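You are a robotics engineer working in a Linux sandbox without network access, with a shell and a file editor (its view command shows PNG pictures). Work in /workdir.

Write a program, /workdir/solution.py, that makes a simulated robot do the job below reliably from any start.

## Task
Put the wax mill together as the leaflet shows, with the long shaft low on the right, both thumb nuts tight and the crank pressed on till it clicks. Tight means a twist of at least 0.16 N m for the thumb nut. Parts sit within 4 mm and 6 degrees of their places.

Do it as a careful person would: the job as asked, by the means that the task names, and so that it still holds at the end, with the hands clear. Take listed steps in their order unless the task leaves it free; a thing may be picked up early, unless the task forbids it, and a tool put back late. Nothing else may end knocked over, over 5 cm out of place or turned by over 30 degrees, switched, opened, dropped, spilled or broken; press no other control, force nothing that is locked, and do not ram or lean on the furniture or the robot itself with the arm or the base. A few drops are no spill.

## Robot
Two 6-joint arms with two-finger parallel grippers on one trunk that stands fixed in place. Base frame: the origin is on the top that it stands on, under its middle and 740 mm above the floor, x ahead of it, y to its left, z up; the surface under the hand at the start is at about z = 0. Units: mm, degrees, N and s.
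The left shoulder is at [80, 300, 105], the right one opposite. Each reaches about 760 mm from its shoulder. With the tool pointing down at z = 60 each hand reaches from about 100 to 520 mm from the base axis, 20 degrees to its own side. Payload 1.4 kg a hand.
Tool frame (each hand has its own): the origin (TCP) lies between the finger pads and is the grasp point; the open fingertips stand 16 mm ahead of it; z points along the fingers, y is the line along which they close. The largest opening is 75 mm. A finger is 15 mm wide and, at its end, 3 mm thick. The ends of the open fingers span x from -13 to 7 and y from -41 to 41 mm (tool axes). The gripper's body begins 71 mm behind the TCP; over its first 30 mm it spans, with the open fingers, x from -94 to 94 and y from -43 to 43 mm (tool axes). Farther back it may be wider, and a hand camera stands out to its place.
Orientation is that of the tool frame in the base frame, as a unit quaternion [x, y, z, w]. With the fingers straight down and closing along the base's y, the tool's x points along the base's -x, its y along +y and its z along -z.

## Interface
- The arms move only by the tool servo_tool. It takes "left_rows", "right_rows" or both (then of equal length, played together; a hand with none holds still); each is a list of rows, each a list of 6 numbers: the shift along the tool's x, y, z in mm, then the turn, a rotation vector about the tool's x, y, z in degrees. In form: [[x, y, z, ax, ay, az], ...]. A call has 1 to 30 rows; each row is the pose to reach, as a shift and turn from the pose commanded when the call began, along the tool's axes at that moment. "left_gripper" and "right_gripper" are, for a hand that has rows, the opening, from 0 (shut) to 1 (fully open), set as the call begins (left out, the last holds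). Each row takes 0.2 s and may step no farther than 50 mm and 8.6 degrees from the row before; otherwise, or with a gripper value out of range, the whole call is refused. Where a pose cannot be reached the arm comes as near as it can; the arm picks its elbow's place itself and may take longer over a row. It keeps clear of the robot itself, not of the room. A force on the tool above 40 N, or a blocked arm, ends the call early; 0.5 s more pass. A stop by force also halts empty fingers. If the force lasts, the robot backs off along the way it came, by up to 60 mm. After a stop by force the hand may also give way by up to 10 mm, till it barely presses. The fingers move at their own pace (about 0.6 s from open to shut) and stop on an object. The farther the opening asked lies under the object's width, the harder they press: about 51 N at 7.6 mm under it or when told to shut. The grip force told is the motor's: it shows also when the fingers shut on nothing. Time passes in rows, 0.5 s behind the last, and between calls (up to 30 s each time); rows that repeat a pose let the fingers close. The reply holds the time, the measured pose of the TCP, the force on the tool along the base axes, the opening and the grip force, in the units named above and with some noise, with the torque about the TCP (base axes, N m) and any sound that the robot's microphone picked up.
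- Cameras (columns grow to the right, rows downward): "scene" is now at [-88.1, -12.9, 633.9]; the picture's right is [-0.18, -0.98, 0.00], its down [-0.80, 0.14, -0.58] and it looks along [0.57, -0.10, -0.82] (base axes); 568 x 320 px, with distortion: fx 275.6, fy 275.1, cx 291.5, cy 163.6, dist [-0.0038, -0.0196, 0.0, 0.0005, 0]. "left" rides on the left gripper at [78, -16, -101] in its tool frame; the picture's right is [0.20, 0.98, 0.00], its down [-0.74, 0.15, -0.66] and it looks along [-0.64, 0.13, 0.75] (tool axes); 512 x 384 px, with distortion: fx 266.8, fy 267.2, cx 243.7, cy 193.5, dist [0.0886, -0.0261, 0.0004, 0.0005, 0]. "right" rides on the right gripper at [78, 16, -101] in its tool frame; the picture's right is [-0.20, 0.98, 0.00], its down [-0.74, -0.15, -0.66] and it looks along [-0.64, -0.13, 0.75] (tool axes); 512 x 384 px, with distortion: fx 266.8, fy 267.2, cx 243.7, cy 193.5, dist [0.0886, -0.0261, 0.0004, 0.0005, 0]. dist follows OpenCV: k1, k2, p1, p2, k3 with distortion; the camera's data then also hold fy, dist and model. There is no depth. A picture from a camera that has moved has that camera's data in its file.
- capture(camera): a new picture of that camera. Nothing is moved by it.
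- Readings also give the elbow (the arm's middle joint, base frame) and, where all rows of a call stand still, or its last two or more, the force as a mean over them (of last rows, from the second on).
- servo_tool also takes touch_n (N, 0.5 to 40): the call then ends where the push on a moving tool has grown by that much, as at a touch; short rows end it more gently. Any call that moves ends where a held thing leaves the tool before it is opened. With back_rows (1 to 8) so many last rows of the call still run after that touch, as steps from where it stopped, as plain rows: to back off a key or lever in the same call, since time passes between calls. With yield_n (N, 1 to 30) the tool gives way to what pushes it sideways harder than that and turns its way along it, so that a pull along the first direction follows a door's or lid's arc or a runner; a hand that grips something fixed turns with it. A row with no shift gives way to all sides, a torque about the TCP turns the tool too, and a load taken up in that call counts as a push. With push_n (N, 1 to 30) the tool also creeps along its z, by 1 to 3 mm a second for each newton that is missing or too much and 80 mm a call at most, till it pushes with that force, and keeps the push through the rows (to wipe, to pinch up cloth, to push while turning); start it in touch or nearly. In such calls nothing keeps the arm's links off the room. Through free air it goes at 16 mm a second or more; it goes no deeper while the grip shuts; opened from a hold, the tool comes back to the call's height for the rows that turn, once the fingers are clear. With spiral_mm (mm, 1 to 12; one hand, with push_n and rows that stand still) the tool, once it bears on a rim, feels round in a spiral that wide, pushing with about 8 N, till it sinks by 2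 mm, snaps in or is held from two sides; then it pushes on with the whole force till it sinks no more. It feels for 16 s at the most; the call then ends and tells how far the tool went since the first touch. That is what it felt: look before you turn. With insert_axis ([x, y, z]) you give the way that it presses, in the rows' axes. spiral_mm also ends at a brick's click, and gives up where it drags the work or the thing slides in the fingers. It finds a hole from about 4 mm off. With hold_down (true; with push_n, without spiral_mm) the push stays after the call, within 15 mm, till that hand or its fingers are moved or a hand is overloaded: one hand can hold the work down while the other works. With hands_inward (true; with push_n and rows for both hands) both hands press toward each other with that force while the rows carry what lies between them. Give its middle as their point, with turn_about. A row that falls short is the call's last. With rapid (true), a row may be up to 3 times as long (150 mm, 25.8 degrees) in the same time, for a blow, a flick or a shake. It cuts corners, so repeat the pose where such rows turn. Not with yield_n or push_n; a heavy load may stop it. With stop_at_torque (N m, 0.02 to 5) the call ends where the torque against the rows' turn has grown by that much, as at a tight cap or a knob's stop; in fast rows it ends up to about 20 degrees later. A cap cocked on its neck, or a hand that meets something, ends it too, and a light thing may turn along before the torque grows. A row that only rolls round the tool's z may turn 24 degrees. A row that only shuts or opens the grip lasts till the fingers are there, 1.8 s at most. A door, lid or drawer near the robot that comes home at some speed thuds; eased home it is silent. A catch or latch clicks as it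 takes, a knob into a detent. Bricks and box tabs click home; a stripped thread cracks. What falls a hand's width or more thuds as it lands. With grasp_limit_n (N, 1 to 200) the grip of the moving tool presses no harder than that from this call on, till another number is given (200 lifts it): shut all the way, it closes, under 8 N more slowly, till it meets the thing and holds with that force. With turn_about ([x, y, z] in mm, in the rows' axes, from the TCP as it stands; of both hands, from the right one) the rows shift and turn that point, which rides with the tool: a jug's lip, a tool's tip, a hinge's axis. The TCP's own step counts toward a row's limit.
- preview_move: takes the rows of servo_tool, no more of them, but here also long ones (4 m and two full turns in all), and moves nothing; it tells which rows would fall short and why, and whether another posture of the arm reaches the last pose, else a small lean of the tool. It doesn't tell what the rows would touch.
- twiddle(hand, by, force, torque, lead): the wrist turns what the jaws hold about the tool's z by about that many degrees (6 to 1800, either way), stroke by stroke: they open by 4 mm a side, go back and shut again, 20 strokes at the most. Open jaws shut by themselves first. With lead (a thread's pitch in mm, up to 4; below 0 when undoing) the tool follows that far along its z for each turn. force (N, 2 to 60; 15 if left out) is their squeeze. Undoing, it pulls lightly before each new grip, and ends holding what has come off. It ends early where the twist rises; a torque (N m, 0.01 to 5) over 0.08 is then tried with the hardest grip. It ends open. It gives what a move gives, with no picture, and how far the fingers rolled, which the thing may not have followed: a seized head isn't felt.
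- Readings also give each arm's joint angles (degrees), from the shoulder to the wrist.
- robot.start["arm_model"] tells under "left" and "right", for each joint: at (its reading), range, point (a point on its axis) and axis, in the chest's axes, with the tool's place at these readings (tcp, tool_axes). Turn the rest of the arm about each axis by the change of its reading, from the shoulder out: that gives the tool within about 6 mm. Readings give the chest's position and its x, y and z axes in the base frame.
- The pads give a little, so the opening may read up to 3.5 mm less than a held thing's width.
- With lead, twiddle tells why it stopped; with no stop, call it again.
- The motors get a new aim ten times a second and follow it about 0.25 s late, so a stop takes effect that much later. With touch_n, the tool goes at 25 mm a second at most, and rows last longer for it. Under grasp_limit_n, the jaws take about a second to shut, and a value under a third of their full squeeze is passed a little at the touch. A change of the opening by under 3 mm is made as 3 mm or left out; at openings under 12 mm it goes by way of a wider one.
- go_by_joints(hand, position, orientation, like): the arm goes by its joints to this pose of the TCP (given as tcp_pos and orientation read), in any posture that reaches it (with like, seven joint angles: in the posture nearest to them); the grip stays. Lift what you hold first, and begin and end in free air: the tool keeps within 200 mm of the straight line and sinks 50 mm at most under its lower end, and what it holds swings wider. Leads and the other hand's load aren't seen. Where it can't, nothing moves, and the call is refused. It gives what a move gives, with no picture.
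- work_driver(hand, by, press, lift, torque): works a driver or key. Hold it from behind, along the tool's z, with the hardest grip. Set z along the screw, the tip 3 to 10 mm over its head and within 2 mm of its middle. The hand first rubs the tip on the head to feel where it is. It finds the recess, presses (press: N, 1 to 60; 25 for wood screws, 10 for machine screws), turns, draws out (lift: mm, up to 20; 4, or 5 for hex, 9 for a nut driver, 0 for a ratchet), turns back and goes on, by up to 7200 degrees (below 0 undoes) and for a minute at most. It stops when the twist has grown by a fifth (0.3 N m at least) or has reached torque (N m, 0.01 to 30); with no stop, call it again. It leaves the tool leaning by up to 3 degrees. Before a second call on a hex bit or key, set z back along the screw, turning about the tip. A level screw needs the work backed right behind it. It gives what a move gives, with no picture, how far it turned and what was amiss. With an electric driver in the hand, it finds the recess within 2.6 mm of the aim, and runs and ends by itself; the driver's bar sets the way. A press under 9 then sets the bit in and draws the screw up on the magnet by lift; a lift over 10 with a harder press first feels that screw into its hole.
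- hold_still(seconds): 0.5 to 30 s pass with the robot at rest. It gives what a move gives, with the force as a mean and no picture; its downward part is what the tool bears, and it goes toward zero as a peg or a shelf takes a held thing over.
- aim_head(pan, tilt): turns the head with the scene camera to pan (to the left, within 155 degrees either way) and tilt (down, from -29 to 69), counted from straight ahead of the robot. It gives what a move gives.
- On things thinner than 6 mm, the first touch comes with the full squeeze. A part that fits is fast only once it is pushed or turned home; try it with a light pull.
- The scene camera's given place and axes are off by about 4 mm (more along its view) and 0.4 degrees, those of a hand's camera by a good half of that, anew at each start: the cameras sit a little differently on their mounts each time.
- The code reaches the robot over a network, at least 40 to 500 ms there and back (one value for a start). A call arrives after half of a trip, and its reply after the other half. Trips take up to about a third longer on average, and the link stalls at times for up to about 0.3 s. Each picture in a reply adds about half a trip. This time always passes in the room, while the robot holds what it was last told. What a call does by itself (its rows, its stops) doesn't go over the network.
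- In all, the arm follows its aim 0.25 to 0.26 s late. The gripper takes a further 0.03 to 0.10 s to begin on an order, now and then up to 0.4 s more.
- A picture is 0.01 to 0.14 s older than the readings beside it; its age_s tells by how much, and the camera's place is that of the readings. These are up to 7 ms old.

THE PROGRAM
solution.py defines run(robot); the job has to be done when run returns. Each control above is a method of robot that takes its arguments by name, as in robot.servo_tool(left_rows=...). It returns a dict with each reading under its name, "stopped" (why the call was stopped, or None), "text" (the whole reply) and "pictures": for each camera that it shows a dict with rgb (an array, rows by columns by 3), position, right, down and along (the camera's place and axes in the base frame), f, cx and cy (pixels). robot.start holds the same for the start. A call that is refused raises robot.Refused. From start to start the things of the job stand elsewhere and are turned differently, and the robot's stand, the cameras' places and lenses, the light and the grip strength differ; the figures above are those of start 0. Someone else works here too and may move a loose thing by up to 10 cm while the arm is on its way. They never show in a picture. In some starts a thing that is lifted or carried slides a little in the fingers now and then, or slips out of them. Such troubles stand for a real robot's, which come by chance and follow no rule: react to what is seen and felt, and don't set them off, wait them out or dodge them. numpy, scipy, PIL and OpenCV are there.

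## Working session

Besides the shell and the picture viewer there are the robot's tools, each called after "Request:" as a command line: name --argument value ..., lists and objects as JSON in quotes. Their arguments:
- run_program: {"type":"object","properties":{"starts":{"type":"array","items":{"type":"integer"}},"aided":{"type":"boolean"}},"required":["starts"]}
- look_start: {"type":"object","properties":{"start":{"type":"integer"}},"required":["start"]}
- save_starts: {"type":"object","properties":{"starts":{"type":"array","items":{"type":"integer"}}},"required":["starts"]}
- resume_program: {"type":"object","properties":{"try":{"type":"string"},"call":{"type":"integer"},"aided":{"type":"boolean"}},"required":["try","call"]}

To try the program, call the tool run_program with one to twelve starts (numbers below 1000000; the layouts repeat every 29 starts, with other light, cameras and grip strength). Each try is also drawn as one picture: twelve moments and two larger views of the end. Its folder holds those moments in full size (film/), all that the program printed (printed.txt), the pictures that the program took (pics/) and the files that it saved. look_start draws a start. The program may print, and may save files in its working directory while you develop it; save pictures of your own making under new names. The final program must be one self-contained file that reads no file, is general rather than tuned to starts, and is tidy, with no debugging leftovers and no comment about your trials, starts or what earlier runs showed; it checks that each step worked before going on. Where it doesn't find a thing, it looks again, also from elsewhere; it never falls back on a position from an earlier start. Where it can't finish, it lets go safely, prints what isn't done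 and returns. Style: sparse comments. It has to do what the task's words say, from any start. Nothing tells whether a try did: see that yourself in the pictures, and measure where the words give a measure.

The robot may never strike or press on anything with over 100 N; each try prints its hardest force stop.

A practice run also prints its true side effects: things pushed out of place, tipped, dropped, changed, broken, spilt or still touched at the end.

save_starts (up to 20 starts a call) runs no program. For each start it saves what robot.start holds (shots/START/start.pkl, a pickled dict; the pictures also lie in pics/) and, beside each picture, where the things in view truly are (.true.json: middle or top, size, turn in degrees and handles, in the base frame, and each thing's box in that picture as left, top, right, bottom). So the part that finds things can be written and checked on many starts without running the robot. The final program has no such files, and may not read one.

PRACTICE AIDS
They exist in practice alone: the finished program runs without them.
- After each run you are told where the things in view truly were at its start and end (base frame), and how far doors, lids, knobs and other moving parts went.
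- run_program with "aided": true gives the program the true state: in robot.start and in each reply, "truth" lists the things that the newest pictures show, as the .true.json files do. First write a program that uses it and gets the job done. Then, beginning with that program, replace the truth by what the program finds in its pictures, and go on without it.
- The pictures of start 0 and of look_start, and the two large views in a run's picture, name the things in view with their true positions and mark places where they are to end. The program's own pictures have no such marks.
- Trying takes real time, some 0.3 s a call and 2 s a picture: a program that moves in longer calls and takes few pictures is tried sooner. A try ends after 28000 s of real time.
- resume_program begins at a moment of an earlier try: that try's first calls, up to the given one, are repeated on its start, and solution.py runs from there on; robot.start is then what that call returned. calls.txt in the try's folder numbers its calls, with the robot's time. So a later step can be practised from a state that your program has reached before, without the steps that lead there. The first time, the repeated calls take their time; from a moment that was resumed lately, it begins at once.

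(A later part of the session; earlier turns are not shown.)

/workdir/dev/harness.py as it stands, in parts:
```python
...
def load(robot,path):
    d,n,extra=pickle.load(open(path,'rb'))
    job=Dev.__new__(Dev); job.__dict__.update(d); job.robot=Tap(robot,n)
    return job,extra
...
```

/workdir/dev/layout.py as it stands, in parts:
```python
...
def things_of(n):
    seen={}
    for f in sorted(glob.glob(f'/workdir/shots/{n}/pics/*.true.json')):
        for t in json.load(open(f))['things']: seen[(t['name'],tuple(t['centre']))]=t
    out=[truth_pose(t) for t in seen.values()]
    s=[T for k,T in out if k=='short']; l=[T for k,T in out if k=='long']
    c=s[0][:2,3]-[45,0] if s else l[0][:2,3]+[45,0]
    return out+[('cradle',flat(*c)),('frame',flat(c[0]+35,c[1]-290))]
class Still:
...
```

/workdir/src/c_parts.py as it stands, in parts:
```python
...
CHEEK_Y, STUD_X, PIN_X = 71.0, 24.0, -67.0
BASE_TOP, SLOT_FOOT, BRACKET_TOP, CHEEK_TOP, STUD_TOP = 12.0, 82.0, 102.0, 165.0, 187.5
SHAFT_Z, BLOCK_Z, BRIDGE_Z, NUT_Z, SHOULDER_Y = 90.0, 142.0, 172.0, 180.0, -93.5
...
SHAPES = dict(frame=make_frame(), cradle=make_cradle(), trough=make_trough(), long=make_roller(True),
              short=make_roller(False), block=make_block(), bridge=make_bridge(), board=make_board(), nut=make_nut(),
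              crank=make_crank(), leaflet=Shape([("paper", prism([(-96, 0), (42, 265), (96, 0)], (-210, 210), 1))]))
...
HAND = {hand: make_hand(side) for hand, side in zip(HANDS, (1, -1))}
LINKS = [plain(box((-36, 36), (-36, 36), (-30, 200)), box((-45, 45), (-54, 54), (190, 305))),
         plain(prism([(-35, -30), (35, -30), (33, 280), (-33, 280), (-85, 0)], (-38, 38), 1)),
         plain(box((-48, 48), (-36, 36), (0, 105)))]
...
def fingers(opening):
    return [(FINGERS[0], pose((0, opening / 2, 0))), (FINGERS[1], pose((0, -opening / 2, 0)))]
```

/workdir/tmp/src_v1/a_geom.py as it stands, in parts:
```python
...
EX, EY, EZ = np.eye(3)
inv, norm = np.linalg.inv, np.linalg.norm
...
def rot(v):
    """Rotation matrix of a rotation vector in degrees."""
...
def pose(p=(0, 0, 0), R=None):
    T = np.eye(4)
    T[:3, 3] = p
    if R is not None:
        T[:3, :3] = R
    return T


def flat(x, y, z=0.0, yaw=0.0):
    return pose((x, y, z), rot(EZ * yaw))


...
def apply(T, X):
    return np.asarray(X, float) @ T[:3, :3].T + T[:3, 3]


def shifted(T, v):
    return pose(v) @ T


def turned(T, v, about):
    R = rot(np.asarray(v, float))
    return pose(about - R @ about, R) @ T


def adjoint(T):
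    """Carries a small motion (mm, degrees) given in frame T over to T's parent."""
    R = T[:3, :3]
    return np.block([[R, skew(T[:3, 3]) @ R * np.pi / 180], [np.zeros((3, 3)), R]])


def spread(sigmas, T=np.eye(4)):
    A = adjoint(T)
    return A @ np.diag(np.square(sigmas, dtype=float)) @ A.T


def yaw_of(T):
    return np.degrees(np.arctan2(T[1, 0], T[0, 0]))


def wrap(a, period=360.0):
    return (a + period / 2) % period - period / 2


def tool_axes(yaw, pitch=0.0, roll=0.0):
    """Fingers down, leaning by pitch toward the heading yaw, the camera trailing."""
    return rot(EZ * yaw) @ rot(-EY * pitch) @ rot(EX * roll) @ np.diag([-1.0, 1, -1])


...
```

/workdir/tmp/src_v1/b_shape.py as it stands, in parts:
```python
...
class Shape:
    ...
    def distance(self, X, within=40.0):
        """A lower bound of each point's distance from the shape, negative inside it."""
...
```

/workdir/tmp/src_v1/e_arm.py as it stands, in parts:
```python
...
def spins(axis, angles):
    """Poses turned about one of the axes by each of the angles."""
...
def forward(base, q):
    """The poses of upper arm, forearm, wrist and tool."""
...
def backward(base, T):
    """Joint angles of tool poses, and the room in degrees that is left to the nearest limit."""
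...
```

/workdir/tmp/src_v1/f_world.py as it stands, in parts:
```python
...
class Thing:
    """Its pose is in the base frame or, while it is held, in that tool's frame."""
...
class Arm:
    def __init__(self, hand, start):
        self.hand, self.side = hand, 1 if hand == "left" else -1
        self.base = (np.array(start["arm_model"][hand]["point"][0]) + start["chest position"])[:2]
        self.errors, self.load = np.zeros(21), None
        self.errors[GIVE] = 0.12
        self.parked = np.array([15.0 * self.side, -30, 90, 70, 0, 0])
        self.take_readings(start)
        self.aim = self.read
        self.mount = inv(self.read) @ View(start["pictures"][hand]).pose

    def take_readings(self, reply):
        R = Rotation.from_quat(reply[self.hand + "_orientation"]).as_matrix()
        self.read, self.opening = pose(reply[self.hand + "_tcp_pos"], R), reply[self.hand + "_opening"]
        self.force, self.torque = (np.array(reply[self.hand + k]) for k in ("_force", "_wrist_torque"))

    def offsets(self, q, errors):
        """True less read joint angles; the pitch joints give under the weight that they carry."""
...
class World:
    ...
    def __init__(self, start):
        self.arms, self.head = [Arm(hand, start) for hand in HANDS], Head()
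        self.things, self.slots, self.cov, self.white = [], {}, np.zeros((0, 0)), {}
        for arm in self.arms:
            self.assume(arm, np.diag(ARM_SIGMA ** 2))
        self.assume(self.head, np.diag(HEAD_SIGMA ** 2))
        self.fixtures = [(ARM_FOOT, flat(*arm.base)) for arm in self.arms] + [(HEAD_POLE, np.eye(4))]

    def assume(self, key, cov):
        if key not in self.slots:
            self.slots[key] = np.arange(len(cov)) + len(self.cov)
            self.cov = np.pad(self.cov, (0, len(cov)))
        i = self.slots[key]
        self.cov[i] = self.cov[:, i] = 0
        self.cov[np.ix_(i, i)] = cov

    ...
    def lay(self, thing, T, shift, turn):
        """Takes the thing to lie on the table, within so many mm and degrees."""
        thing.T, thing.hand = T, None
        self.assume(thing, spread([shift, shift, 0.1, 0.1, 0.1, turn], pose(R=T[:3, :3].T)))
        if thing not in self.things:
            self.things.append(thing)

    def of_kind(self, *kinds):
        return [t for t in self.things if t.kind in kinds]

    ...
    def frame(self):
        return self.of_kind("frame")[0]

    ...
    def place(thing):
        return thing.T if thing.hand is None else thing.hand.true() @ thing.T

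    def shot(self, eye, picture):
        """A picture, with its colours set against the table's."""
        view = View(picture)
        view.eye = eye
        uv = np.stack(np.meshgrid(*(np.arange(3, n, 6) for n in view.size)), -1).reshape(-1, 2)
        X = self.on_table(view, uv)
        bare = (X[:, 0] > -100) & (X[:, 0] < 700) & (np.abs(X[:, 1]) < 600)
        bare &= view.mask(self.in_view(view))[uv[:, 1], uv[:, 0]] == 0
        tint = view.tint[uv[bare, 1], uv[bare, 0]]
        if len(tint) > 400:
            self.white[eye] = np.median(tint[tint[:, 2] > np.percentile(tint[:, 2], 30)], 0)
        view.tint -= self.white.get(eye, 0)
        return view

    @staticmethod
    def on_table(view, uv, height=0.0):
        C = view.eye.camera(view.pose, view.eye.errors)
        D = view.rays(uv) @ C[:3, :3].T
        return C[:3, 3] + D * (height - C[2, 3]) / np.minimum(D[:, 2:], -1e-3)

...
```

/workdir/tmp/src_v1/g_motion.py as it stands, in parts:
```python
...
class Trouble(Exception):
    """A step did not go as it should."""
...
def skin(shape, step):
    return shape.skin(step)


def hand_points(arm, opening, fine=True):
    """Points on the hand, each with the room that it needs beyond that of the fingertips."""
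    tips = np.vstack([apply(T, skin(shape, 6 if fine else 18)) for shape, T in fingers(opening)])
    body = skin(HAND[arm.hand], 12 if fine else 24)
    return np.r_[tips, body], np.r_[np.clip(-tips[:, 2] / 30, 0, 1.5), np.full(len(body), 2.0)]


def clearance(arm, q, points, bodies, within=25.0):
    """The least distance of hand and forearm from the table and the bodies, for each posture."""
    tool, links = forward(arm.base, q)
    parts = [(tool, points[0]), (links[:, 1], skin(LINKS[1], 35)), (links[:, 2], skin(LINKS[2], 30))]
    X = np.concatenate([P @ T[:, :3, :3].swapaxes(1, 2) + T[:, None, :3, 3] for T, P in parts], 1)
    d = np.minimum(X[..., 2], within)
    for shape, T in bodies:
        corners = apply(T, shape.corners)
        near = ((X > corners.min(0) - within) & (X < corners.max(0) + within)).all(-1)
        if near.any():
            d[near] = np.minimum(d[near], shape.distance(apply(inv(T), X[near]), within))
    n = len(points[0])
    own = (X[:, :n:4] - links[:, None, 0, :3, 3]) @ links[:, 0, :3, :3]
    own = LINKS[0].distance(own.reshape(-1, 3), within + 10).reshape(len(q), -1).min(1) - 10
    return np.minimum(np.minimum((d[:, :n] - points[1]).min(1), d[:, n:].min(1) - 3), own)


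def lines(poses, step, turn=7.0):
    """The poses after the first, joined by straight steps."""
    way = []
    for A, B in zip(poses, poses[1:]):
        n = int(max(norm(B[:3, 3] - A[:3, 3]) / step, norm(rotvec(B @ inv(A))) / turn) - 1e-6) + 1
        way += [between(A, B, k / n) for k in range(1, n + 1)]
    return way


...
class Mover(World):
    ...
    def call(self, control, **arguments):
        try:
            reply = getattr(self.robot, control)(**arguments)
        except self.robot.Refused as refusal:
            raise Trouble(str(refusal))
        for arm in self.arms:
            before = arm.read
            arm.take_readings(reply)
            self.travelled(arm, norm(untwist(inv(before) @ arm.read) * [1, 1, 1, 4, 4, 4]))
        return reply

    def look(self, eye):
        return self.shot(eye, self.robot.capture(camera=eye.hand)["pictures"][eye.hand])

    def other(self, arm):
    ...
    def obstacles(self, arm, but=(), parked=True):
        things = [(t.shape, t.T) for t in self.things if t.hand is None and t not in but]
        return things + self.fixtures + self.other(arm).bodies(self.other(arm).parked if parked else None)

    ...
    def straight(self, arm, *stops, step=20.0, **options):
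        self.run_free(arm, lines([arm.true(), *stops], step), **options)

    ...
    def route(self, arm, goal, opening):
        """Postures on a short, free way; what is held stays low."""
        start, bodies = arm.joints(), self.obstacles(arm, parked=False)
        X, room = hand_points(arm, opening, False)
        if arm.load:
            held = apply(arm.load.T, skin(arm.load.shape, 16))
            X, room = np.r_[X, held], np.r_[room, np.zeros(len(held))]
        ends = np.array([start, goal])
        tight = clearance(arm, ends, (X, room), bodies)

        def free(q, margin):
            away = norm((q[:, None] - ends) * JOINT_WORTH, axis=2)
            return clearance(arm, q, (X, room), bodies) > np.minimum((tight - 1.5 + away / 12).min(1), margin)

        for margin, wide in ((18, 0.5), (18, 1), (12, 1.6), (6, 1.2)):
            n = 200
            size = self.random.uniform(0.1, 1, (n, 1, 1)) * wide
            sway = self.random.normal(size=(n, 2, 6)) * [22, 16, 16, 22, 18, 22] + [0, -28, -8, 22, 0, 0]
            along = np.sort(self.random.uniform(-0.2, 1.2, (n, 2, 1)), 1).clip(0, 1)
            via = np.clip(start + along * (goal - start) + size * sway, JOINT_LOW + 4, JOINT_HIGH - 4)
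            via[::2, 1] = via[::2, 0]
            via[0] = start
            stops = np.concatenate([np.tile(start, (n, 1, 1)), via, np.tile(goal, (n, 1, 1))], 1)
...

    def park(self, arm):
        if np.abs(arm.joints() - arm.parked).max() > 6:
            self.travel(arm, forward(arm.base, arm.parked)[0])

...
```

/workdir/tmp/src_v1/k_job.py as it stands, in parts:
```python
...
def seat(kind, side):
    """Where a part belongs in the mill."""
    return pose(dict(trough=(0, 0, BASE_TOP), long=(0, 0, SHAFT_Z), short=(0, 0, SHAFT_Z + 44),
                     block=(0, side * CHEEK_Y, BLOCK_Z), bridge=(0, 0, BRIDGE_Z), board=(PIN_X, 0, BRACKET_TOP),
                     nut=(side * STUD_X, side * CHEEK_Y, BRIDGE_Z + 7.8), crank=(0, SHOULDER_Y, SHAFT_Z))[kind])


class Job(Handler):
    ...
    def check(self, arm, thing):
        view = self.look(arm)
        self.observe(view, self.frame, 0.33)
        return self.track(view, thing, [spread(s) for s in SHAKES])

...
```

View /workdir/tmp/a.png

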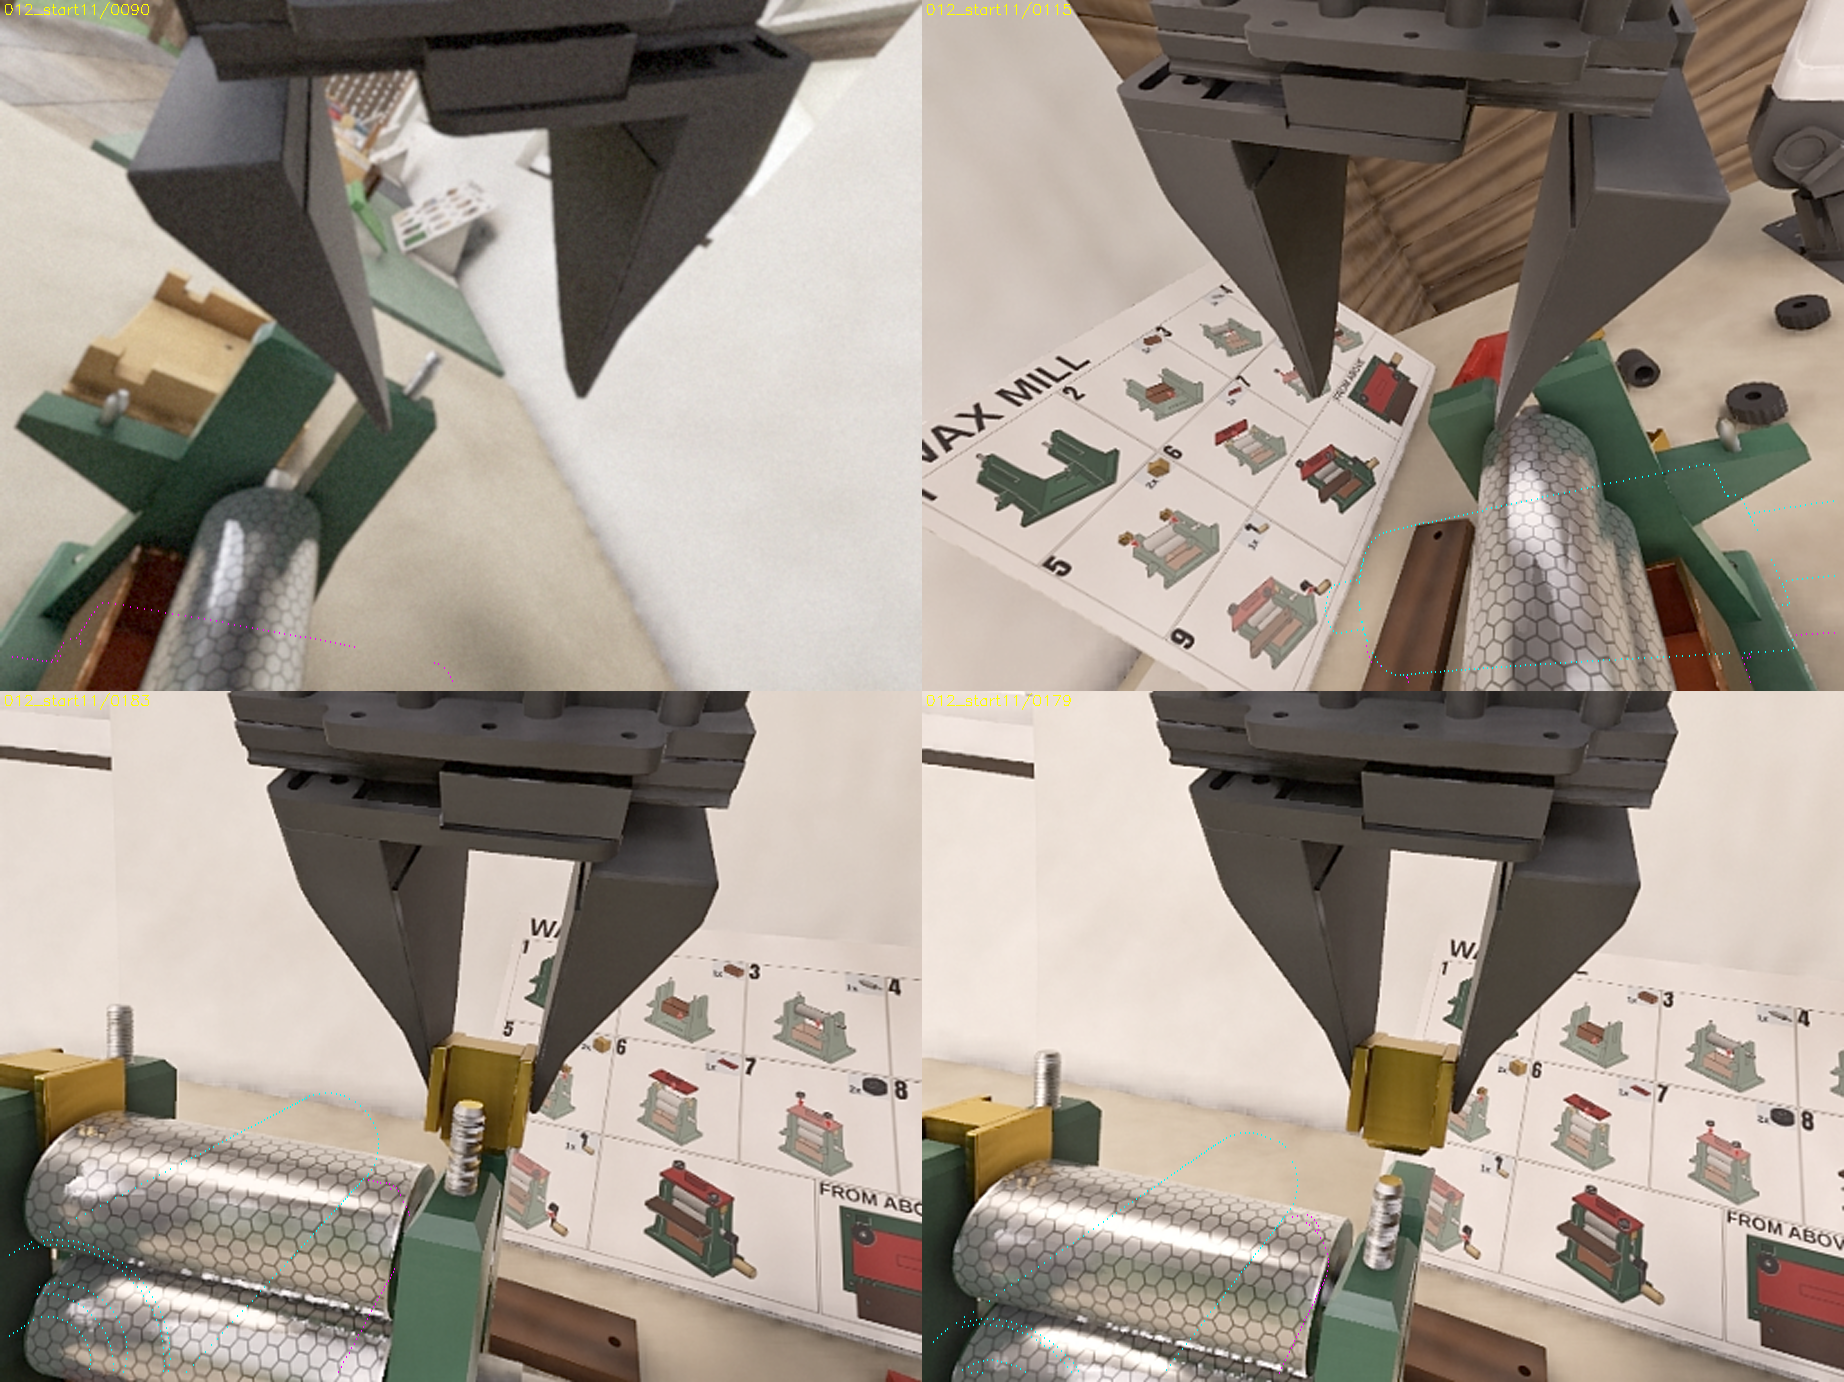

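```bash
cd /workdir; grep -h "gripper=0.0 " runs/012*/calls.log | grep "\] o[0-4]\.[0-9] " | sed 's/.*\] o\([0-9.]* g[0-9]*\).*/\1/' | tr '\n' ','; echo; python3 - <<'E'
p='/workdir/src/c_parts.py'; s=open(p).read()
s+='''

# The sides that a part may lie on, as its axis that then points up, the proper one first.
SIDES = dict(block=(EZ, EX, EY, -EZ), nut=(EZ, EX, -EZ), trough=(EZ, EY, EX, -EZ), crank=(EZ, -EZ))
ROUND = dict(long=EY, short=EY, nut=EZ)


def lowest(kind, T):
    return apply(T, SHAPES[kind].corners)[:, 2].min()


def lying(kind, up=EZ):
    """The pose of a part that lies with one axis up and its middle over the origin."""
    shape = SHAPES[kind]
    T = pose(R=rot(90 * (np.cross(up, EZ) if up[2] == 0 else EX * (1 - up[2]))))
    return shifted(T, -np.r_[apply(T, (shape.low + shape.high) / 2)[:2], lowest(kind, T)])


def on_table(kind, T):
    """The nearest pose in which a part rests on the table."""
    up, axis = T[2, :3], ROUND.get(kind, np.zeros(3))
    side = up * (1 - axis) if axis.any() and abs(up @ axis) < 0.7 else up * (np.abs(up) == np.abs(up).max())
    for _ in range(3):
        T = turned(T, np.degrees(np.cross(T[:3, :3] @ side / norm(side), EZ)), T[:3, 3])
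    return shifted(T, -EZ * lowest(kind, T))
'''
open(p,'w').write(s)

p='/workdir/src/a_geom.py'; s=open(p).read()
s=s.replace('''def yaw_of(T):''','''def planar(T, shift, turn):
    """The doubt, in its own axes, of a pose that can only slide and turn on the table."""
    return spread([shift, shift, 0.1, 0.1, 0.1, turn], pose(R=T[:3, :3].T))


def yaw_of(T):''')
s=s.replace('''def tool_axes(yaw, pitch=0.0, roll=0.0):''','''def tool_axes(yaw, pitch, roll=0.0):''').replace("rot(EZ * yaw) @ rot(-EY * pitch) @ rot(EX * roll) @","rot(EZ * yaw) @ rot(EX * roll) @ rot(-EY * pitch) @")
open(p,'w').write(s)

p='/workdir/src/f_world.py'; s=open(p).read()
s=s.replace("self.errors, self.load = np.zeros(21), None","self.errors, self.load, self.way_out = np.zeros(21), None, []")
s=s.replace('''        self.force, self.torque = (np.array(reply[self.hand + k]) for k in ("_force", "_wrist_torque"))
''','''        self.force, self.torque = (np.array(reply[self.hand + k]) for k in ("_force", "_wrist_torque"))
        self.squeeze = reply[self.hand + "_gripper_force"]
''')
s=s.replace('''        self.assume(thing, spread([shift, shift, 0.1, 0.1, 0.1, turn], pose(R=T[:3, :3].T)))
        if thing not in self.things:
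            self.things.append(thing)
''','''        self.assume(thing, planar(T, shift, turn))
        if thing not in self.things:
            self.things.append(thing)

    def attach(self, thing, T, sigmas):
        """Takes the thing to sit in the mill, so that it shares the doubt of the frame's pose."""
        thing.T, thing.hand = T, None
        self.assume(thing, spread(sigmas))
        i, j, A = self.slots[thing], self.slots[self.frame], adjoint(inv(T) @ self.frame.T)
        self.cov[i] += A @ self.cov[j]
        self.cov[:, i] += self.cov[:, j] @ A.T

    def forget(self, thing):
        self.things.remove(thing)
        self.last_seen[thing.kind] = self.place(thing)[:3, 3]
        if thing.hand:
            thing.hand.load = None
            self.fallen.add(thing.kind)
''')
s=s.replace('''np.zeros((0, 0)), {}
''','''np.zeros((0, 0)), {}
        self.last_seen, self.fallen = {}, set()
''')
s=s.replace("self.on_table(","self.table_points(").replace("def on_table(","def table_points(")
open(p,'w').write(s)

p='/workdir/src/g_motion.py'; s=open(p).read()
a=s.index("def hand_points"); b=s.index("def lines(")
s=s[:a]+'''def hand_points(arm, opening, fine=True):
    """Points on the hand, each with the room that it needs: in fine work more, the farther it is from the tips."""
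    X = [apply(T, skin(shape, 6 if fine else 18)) for shape, T in fingers(opening)]
    X = np.vstack(X + [skin(HAND[arm.hand], 10 if fine else 24)])
    return X, 1 + fine * np.clip((15 - X[:, 2]) / 45, 0, 2)


def clearance(arm, q, points, bodies, within=25.0):
    """How many times the room that hand and forearm need is free, for each posture."""
    tool, links = forward(arm.base, q)
    parts = [(tool, points[0]), (links[:, 1], skin(LINKS[1], 35)), (links[:, 2], skin(LINKS[2], 30))]
    X = np.concatenate([P @ T[:, :3, :3].swapaxes(1, 2) + T[:, None, :3, 3] for T, P in parts], 1)
    d = np.minimum(X[..., 2], within)
    for shape, T in bodies:
        corners = apply(T, shape.corners)
        near = ((X > corners.min(0) - within) & (X < corners.max(0) + within)).all(-1)
        if near.any():
            d[near] = np.minimum(d[near], shape.distance(apply(inv(T), X[near]), within))
    n = len(points[0])
    own = (X[:, :n:4] - links[:, None, 0, :3, 3]) @ links[:, 0, :3, :3]
    own = LINKS[0].distance(own.reshape(-1, 3), within + 10).reshape(len(q), -1).min(1) - 10
    return np.minimum((d[:, :n] / points[1]).min(1), np.minimum(d[:, n:].min(1) - 2, own) / points[1].max())


'''+s[b:]
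s=s.replace('''* [1, 1, 1, 4, 4, 4]))
        return reply''','''* [1, 1, 1, 4, 4, 4]))
            if arm.load and (arm.opening < max(arm.load.grasp.width - 6, 0.4) or "left the tool" in reply["text"]):
                kind, arm.aim = arm.load.kind, arm.read
                self.forget(arm.load)
                raise Trouble(f"the {kind} slipped out of the fingers")
        return reply''')
s=s.replace("np.r_[room, np.zeros(len(held))]","np.r_[room, np.ones(len(held))]")
s=s.replace("for margin, wide in ((18, 0.5), (18, 1), (12, 1.6), (6, 1.2)):","for margin, wide in ((20, 0.5), (20, 1), (14, 1.6), (8, 1.2)):")
s=s.replace('''    def park(self, arm):''','''    def withdraw(self, arm):
        """Leaves a narrow place by the way that was noted for it."""
        stops, arm.way_out = arm.way_out, []
        if stops:
            self.straight(arm, *stops, step=15)

    def park(self, arm):''')
open(p,'w').write(s)
E
cat > src/h_plan.py <<'E'
from g_motion import *


# ---------------------------------------------------------------- choosing grasps

@dataclasses.dataclass
class Grasp:
    T: np.ndarray
    width: float
    opening: float
    cost: float
    firm: bool


def grasps(width, pads, yaws, pitches, cost=0.0, rolls=(0,), gap=24, firm=True, back=8):
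    """Grasps that put the middle of the fingers' ends at the pad points; only firm ones serve for fitting."""
    return [Grasp(pose(p, tool_axes(yaw, pitch, roll)) @ pose(-back * EZ), width, min(width + gap, 75),
                  cost + norm(np.subtract(p, np.mean(pads, 0))) / 12
                  + (min(abs(pitch - 20), 45) + abs(wrap(roll, 90))) / 10, firm)
            for p in pads for yaw in yaws for pitch in pitches for roll in rolls]


def row(x, ys, z):
    return [(x, y, z) for y in ys]


PITCHES, ANY_PITCH, ALL_ROUND = range(0, 46, 5), range(-35, 56, 10), np.arange(-180, 180, 7.5)
GRASPS = dict(
    trough=grasps(3, row(-27.5, range(-16, 17, 4), 37), [90, -90], range(15, 46, 5))
    + grasps(58, row(0, (-32, -16, 0, 16, 32), 35), [90], ANY_PITCH, firm=False)
    + grasps(3, [(-8, 56.5, 35), (0, 56.5, 35)], [0, 180], range(20, 46, 5), 4, firm=False)
    + grasps(58, [(0, 40, 23), (0, 40, 10), (0, 40, 36)], [90], ALL_ROUND, 5, firm=False, back=4)
    + grasps(46, [(20, 46, 23)], [0], ALL_ROUND, 5, (-90, 90), firm=False, back=0),
    long=grasps(44, row(0, range(-18, 19, 6), -4), [-90, 90], PITCHES),
    short=grasps(44, row(0, range(-18, 19, 6), -4), [90], PITCHES),
    block=grasps(27, [(0, 0, 25)], [0], PITCHES)
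    + grasps(27, [(0, 0, 20)], [0], ANY_PITCH, 3, (-12, 0, 12), 16, False)
    + grasps(27, [(0, 0, 18)], [0], ALL_ROUND, 5, firm=False, back=12)
    + grasps(26, [(0, 8, 19)], [90], ALL_ROUND, 5, gap=18, firm=False, back=10),
    bridge=grasps(13.6, row(0, (-8, 0, 8), 20), [90], PITCHES) + grasps(59, [(0, 0, 20)], [0], PITCHES, 3),
    board=grasps(48, row(0, range(-48, 49, 8), 11), [90], PITCHES)
    + grasps(48, row(0, range(-70, 71, 14), 12), [90], ANY_PITCH, 4, (-6, 0, 6), firm=False),
    nut=grasps(30, [(0, 0, 13)], [0], PITCHES)
    + grasps(30, [(0, 0, 12.5)], [0], ANY_PITCH, 3, (-10, 0, 10), 14, False)
    + grasps(30, [(0, 0, 16)], [0], ANY_PITCH, 5, (-20, 20), 14, False)
    + grasps(30, [(0, 0, 10)], [0], ALL_ROUND, 5, firm=False, back=11),
    crank=grasps(26, row(57.7, (-50, -42), 0), [90], PITCHES, rolls=(-15, 0, 15, 165, 180, 195), back=9)
    + grasps(26, row(57.7, (-50, -42), 0), [90, -90], ANY_PITCH, 2, (-20, 0, 20, 160, 180, 200), firm=False, back=10)
    + grasps(6, [(30, -21, 0)], [0, 180], ANY_PITCH, 3, (0, 180), firm=False, back=11))
HALF_TURN, ROLLED = spins(2, [0, 180]), spins(1, np.arange(0, 360, 10))
SYMMETRIES = dict(trough=HALF_TURN, long=ROLLED, short=np.r_[ROLLED, ROLLED @ HALF_TURN[1]], block=HALF_TURN,
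                  bridge=HALF_TURN, board=HALF_TURN, nut=spins(2, np.arange(0, 360, 10)), crank=np.eye(4)[None])


@dataclasses.dataclass
class Approach:
    """The poses that a part passes on its way in, and the shifts by which the opened hand may leave."""
    stops: np.ndarray
    exits: list
    frame: Thing = None
    cost: float = 0.0

    @property
    def way(self):
        return self.frame.T @ self.stops if self.frame else self.stops


@dataclasses.dataclass
class Plan:
    arm: Arm
    grasp: Grasp
    picked: np.ndarray
    approach: Approach


STANDOFF, LIFT = pose(-50 * EZ), pose(30 * EZ)


def cheapest(costs, count):
    """The indices of the least finite costs, in order."""
    order = np.argsort(costs, None)[:count]
    return zip(*np.unravel_index(order[np.isfinite(costs.ravel()[order])], costs.shape))


def best_of(costs, extra, count):
    """The best index and its further cost, which is slow to work out; None if there is none."""
    found, least, further, since = None, np.inf, np.inf, 0
    for index in cheapest(costs, count):
        since += found is not None
        if costs[index] >= least or since > 25:
            break
        more = extra(*index)
        if costs[index] + more < least:
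            found, least, further = index, costs[index] + more, more
    return found, further


def crowding(slack, least=1.0):
    return 9 * max(0.0, 1 / max(slack, 0.3) - 0.4) if slack > least else np.inf


class Planner(Mover):
    @staticmethod
    def slack(arm, stops, opening, bodies):
        """The least clearance on a straight way."""
        q, room = backward(arm.base, np.array([stops[0], *lines(stops, 8)]))
        points, least = hand_points(arm, opening), 3.0 if room.min() > 1 else -9.0
        for k in range(min(4, len(q))):
            if least > 0:
                least = min(least, clearance(arm, q[::-1][k::4], points, bodies, 12).min())
        return least

    def pick_cost(self, arm, thing, T, grasp):
        tool, bodies, least = T @ grasp.T, self.obstacles(arm, [thing]), 3.0
        for stops, opening, others, share in (([tool], grasp.opening, [(thing.shape, T)], 1.5),
                                              ([tool @ STANDOFF, tool @ pose(-14 * EZ)], grasp.opening, [], 0.5),
                                              ([tool, LIFT @ tool], grasp.width, [], 1.5)):
            if least > 1:
                least = min(least, share * self.slack(arm, stops, opening, bodies + others))
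        return crowding(least)

    def exit_from(self, arm, thing, tool, opening, exits):
        """The freest of the ways out, with its clearance."""
        bodies, ways = self.obstacles(arm, [thing]), []
        for shifts in exits:
            stops = [shifted(tool, v) for v in shifts] if shifts else [tool @ STANDOFF]
            ways.append((self.slack(arm, [tool, *stops], opening, bodies), stops))
            if ways[-1][0] > 1.5:
                break
        return max(ways, key=lambda way: way[0])

    def put_cost(self, arm, thing, approach, grasp):
        tools, needed = approach.way @ grasp.T, 0.1 if thing.hand else 1.0
        least = self.slack(arm, tools, grasp.width, self.obstacles(arm, [thing]))
        if least > needed:
            least = min(least, 0.7 + self.exit_from(arm, thing, tools[-1], grasp.width + 6, approach.exits)[0])
        return crowding(least, needed)

    @staticmethod
    def table_costs(arm, tools):
        """How hard tool poses at the table are to come to and to leave; infinite out of reach."""
        cost, down = np.full(tools.shape[:-2], np.inf), tools[..., 2, 2] < -0.55
        q, room = backward(arm.base, np.stack([tools[down], tools[down] @ STANDOFF, LIFT @ tools[down]]))
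        room = room.min(0)
        cost[down] = np.where(room > 3, 30 / np.maximum(room, 1) + np.abs(q[0, :, 5]) / 60, np.inf)
        return cost + 8 * np.abs(tools[..., 2, 1])

    @staticmethod
    def mill_costs(arm, tools, approaches, least):
        q, room = backward(arm.base, np.array([a.way for a in approaches]) @ tools[:, None, None])
        room = room.min(-1)
        cost = 40 / np.maximum(room, 1) + np.abs(q[..., -1, 5]) / 60 + [a.cost for a in approaches]
        return np.where(room > least, cost, np.inf)

    def approaches(self, kind, side):
        """The ways into the mill for a part; side tells the left one of a pair from the right one."""
        out, up, stroke = [None], [[45 * EZ]], []
        if kind == "trough":
            ways = [([(x, 0, z + tilt / 2) for x, z in ((-135, 24), (0, 24), (0, BASE_TOP))], rot(-EY * tilt), tilt / 5)
                    for tilt in (4, 8, 12, 16)]
            exits = [[(-7, 0, 27), (-125, 0, 27)], [(-2, 0, 28), (-125, 0, 28)]]
        elif kind in ("long", "short"):
            ways = [([(0, 0, 205), (0, 0, 177), (0, 0, SHAFT_Z + 44 * (kind == "short"))], None, 0)]
            exits = [[(110 if kind == "long" else 70) * EZ], *out]
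        elif kind == "block":
            ways, exits = [([(0, side * CHEEK_Y, z) for z in (190, 169, BLOCK_Z + 3)], None, 0)], up + out
        elif kind == "bridge":
            ways, exits = [([(0, 0, z) for z in (205, STUD_TOP + 3, BRIDGE_Z)], None, 0)], out + up
        elif kind == "nut":
            ways = [([(side * STUD_X, side * CHEEK_Y, z) for z in (208, STUD_TOP + 3, STUD_TOP - 2)], None, 0)]
            exits, stroke = out + up, spins(2, [-50, -100])
        elif kind == "board":
            ways = [([(PIN_X - 30, 0, 137), (PIN_X, 0, 121), (PIN_X, 0, 111)], rot(-EY * tilt), tilt / 3)
                    for tilt in (10, 13, 16, 19, 22)]
            exits = [[(-8, 0, 22), (-60, 0, 36)]]
        else:
            ways = [([(0, SHOULDER_Y - y, SHAFT_Z) for y in (45, 19, 0)], rot(EY * spin), abs(spin - 90) / 30)
                    for spin in range(-60, 241, 10)]
            exits = out
        ways = [([pose(p, R) for p in stops] + [pose(stops[-1]) @ T for T in stroke], cost) for stops, R, cost in ways]
        return [Approach(np.array(stops) @ S, exits, self.frame, cost) for stops, cost in ways for S in SYMMETRIES[kind]]

    def resting_places(self, thing, up):
        """Poses on free table where a part may be laid down, with a cost for each."""
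        bodies = [(t.shape, t.T) for t in self.things if t is not thing and t.hand is None] + self.fixtures
        turn = 360 if thing.kind in ("crank", "long") or up[2] == 0 else 1 if thing.kind == "nut" else 180
        places = np.array([flat(x, y, 0, yaw) for x in range(130, 450, 35) for y in range(-420, 421, 35)
                           for yaw in range(0, turn, 30)]) @ lying(thing.kind, up)
        X = (skin(thing.shape, 30) @ places[:, :3, :3].swapaxes(1, 2) + places[:, None, :3, 3]).reshape(-1, 3)
        room = np.min([shape.distance(apply(inv(T), X), 60.0) for shape, T in bodies], 0)
        room = room.reshape(len(places), -1).min(1)
        cost = 160 / np.maximum(room, 1) + norm(places[:, :2, 3] - self.place(thing)[:2, 3], axis=1) / 150
        return places[room > 25], cost[room > 25]

    def plan(self, thing, side=None):
        """A plan that fits the part; else, or without a side, one that lays it down to be gripped anew."""
        options, turns = GRASPS[thing.kind], SYMMETRIES[thing.kind]
        if thing.hand:
            options = [dataclasses.replace(thing.grasp, T=inv(thing.T))] + options
        approaches, poses = self.approaches(thing.kind, side or 1), self.place(thing) @ turns
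        tools, own, firm = (np.array([getattr(g, key) for g in options]) for key in ("T", "cost", "firm"))
        pick = np.array([self.table_costs(arm, poses @ tools[:, None]) for arm in self.arms])
        put = np.full((2, len(options), len(approaches)), np.inf)
        if side:
            put[:, firm] = [self.mill_costs(arm, tools[firm], approaches, 1 if thing.hand else 4) for arm in self.arms]
        if thing.hand:
            pick[:] = np.inf
            pick[self.arms.index(thing.hand), 0, 0] = 0

        @functools.cache
        def picked(a, g):
            if thing.hand:
                return poses[0], 0
            k, cost = best_of(pick[a, g], lambda k: self.pick_cost(self.arms[a], thing, poses[k], options[g]), 6)
            return k and poses[k], cost

        @functools.cache
        def fitted(a, g):
            k, cost = best_of(put[a, g], lambda k: self.put_cost(self.arms[a], thing, approaches[k], options[g]), 6)
            return k and approaches[k[0]], cost

        def both(a, g):
            return picked(a, g)[1] + fitted(a, g)[1] if np.isfinite(picked(a, g)[1]) else np.inf

        def some(costs, check):
            """A few grasps of each arm that pass the check, with their costs."""
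            found = [(a, g) for a in (0, 1) for g in itertools.islice(
                (g for g, in cheapest(own + costs[a].min(1), 400) if np.isfinite(check(a, g)[1])), 8)]
            return [(self.arms[a], options[g], check(a, g)[0], own[g] + costs[a, g].min() + check(a, g)[1])
                    for a, g in found]

        direct = best_of(own + pick.min(2) + put.min(2), both, 250)[0]
        if direct:
            return Plan(self.arms[direct[0]], options[direct[1]], picked(*direct)[0], fitted(*direct)[0])
        firsts, seconds = some(pick, picked), some(put, fitted)
        ups = SIDES.get(thing.kind, [EZ])
        now = len(ups) if thing.hand else int(np.argmax([(poses[:, 2, :3] @ up).max() for up in ups]))
        for up, then in [(up, seconds) for up in ups[:now + 1] if seconds] + [(up, []) for up in ups[:now]]:
            if plan := firsts and self.plan_stopover(thing, up, firsts, then):
                return plan
        raise Trouble(f"no grasp was found for the {thing.kind}")

    def plan_stopover(self, thing, up, firsts, seconds):
        """Lays a part down with one of the first grasps where one of the second ones can take it."""
        turns = SYMMETRIES[thing.kind]
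        places, spot = self.resting_places(thing, up)
        places = places[:, None] @ turns[::3 if len(turns) > 2 else 1]
        down, again = (np.array([self.table_costs(arm, places @ grasp.T) + cost for arm, grasp, _, cost in legs])
                       for legs in (firsts, seconds))

        def hop(i, p):
            P = places[p, down[i, p].argmin()]
            return Approach(np.array([LIFT @ P, pose(4 * EZ) @ P, P]), [None])

        def extra(i, j, p):
            cost = self.put_cost(firsts[i][0], thing, hop(i, p), firsts[i][1])
            if seconds and np.isfinite(cost):
                cost += self.pick_cost(seconds[j][0], thing, places[p, again[j, p].argmin()], seconds[j][1])
            return cost

        found = best_of(down.min(2)[:, None] + (1.5 * again.min(2) if seconds else 0) + spot, extra, 300)[0]
        return found and Plan(*firsts[found[0]][:3], hop(found[0], found[2]))
E
cat > tmp/t.py <<'E'
from layout import *
from h_plan import *
order=[('trough',1),('long',1),('short',1),('block',1),('block',-1),('bridge',1),('nut',1),('nut',-1),('board',1),('crank',1)]
only=sys.argv[2].split(',') if len(sys.argv)>2 else None
for n in eval(sys.argv[1]):
    W=Planner(Still(n))
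    for k,T in things_of(n): W.lay(Thing(k,T),T,1,1)
    for a in W.arms: a.read=forward(a.base,a.parked)[0]
    F=W.of_kind('frame')[0].T
    from k_job import seat
    for k,side in order:
        c=[t for t in W.of_kind(k) if not t.fitted]
        if not c: t=Thing(k,None); W.lay(t,F@seat(k,side),1,1); t.fitted=True; continue
        t=max(c,key=lambda t:side*t.T[1,3]); s='%d (%d,%d) %-6s %4d %4d %4d: '%(n,*F[:2,3],k,*t.T[:2,3],yaw_of(t.T)); t0=time.time()
        for rep in range(3*(not only or k in only)):
            try: p=W.plan(t,side)
            except Trouble as e: s+=' FAIL'; break
            g=p.grasp.T; tool=p.approach.way@g; pad=apply(g,8*EZ)
            s+=' %s w%d pad(%d,%d) pitch%d room %d/%d crowd %.1f/%.1f'%(p.arm.hand[0],p.grasp.width,*np.round(pad[:2]),round(np.degrees(np.arcsin(-g[2,0]))),backward(p.arm.base,p.picked@g)[1],backward(p.arm.base,tool)[1].min(),W.pick_cost(p.arm,t,p.picked,p.grasp),W.put_cost(p.arm,t,p.approach,p.grasp))
            t.T=p.approach.way[-1]
            if p.approach.frame: s+=' c%.1f'%p.approach.cost; break
            s+=' via %d,%d |'%tuple(t.T[:2,3])
        t.T=F@seat(k,side); t.fitted=True
        if not only or k in only: print(s,'%.1fs'%(time.time()-t0),flush=True)
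E
sed -i 's/nut=(side \* STUD_X, side \* CHEEK_Y, BRIDGE_Z + 7.8)/nut=(side * STUD_X, side * CHEEK_Y, NUT_Z)/' src/k_job.py; time ./py tmp/t.py "[0,2]"
```

```text
2.6 g51,2.6 g51,0.0 g39,2.5 g52,2.5 g52,2.5 g58,2.6 g50,2.5 g54,2.5 g54,2.6 g51,
0 (348,-50) trough  485  151   -9:  l w3 pad(-28,4) pitch25 room 23/48 crowd 2.4/0.3 c1.6 3.9s
0 (348,-50) long    268  239    0:  l w44 pad(0,0) pitch20 room 35/45 crowd 2.4/0.0 c0.0 4.4s
0 (348,-50) short   358  240    0:  l w44 pad(0,0) pitch20 room 34/30 crowd 2.4/0.0 c0.0 3.9s
0 (348,-50) block   189   30  -34:  l w27 pad(0,0) pitch40 room 33/20 crowd 2.4/0.0 c0.0 0.2s
0 (348,-50) block   258 -195 -106:  r w27 pad(0,0) pitch30 room 32/16 crowd 2.4/0.0 c0.0 0.2s
0 (348,-50) bridge  447 -315   -1:  r w59 pad(0,0) pitch40 room 45/20 crowd 2.4/0.0 c0.0 0.2s
0 (348,-50) nut     344 -466 -156:  r w30 pad(0,0) pitch45 room 27/10 crowd 2.4/0.0 c0.0 0.4s
0 (348,-50) board   451  -98  164:  r w48 pad(0,32) pitch20 room 37/35 crowd 2.4/0.0 c6.3 0.9s
0 (348,-50) crank   301 -246  -26:  r w26 pad(58,-50) pitch20 room 42/32 crowd 2.4/0.3 c4.7 0.9s
2 (348,50) trough  484  143  -84:  l w3 pad(-28,4) pitch25 room 44/43 crowd 2.4/0.3 c1.6 2.2s
2 (348,50) long    268  339    0:  l w44 pad(0,0) pitch20 room 11/39 crowd 2.4/0.0 c0.0 5.4s
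2 (348,50) short   358  340    0:  l w44 pad(0,0) pitch20 room 32/35 crowd 2.4/0.0 c0.0 3.4s
2 (348,50) block   163  -45  -56:  l w27 pad(0,0) pitch35 room 47/22 crowd 2.4/0.0 c0.0 0.3s
2 (348,50) bridge  440 -223   -6:  r w13 pad(0,0) pitch45 room 31/25 crowd 2.4/0.0 c0.0 0.3s
2 (348,50) nut     159 -271  -19:  l w30 pad(-2,0) pitch45 room 39/52 crowd 2.4/0.5 via 165,-245 | l w30 pad(0,0) pitch45 room 55/18 crowd 2.4/0.0 c0.0 2.8s
2 (348,50) board   207   85  156:  r w48 pad(0,0) pitch30 room 63/48 crowd 2.4/0.0 c7.3 1.7s
2 (348,50) crank   234 -153   24:  r w26 pad(58,-50) pitch20 room 26/38 crowd 2.4/0.3 c4.7 0.8s
real	0m32.789s
user	0m32.079s
sys	0m0.135s
```

```bash
cd /workdir; ls; ls src dev tmp | head -100; wc -l src/*.py dev/*.py
```

```text
dev
pics
py
runs
shots
solution.py
src
start0
tmp
dev:
__pycache__
bot.py
dims.py
fake.py
harness.py
kfit.py
kin.py
layout.py
par.py
viz.py

src:
__pycache__
a_geom.py
b_shape.py
c_parts.py
d_vision.py
e_arm.py
f_world.py
g_motion.py
h_plan.py
i_find.py
j_hands.py
k_job.py

tmp:
__pycache__
a.png
b.png
bun.py
cams.pkl
crop.py
cstat.py
dry
dry.py
fk.py
frame.pkl
hm.py
log.pkl
m.py
mont.py
o1.txt
o2.txt
ov.py
pairs.pkl
parts.pkl
rect.py
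show.sh
sr.py
src_v1
t.py
t2.py
t3.py
t4.py
t5.py
t6.py
tri.py
z.py
   100 src/a_geom.py
   100 src/b_shape.py
   139 src/c_parts.py
   202 src/d_vision.py
    53 src/e_arm.py
   212 src/f_world.py
   183 src/g_motion.py
   262 src/h_plan.py
   212 src/i_find.py
   147 src/j_hands.py
   114 src/k_job.py
    47 dev/bot.py
    61 dev/dims.py
    19 dev/fake.py
   118 dev/harness.py
    33 dev/kfit.py
    45 dev/kin.py
    13 dev/layout.py
    60 dev/par.py
    25 dev/viz.py
  2145 total
```

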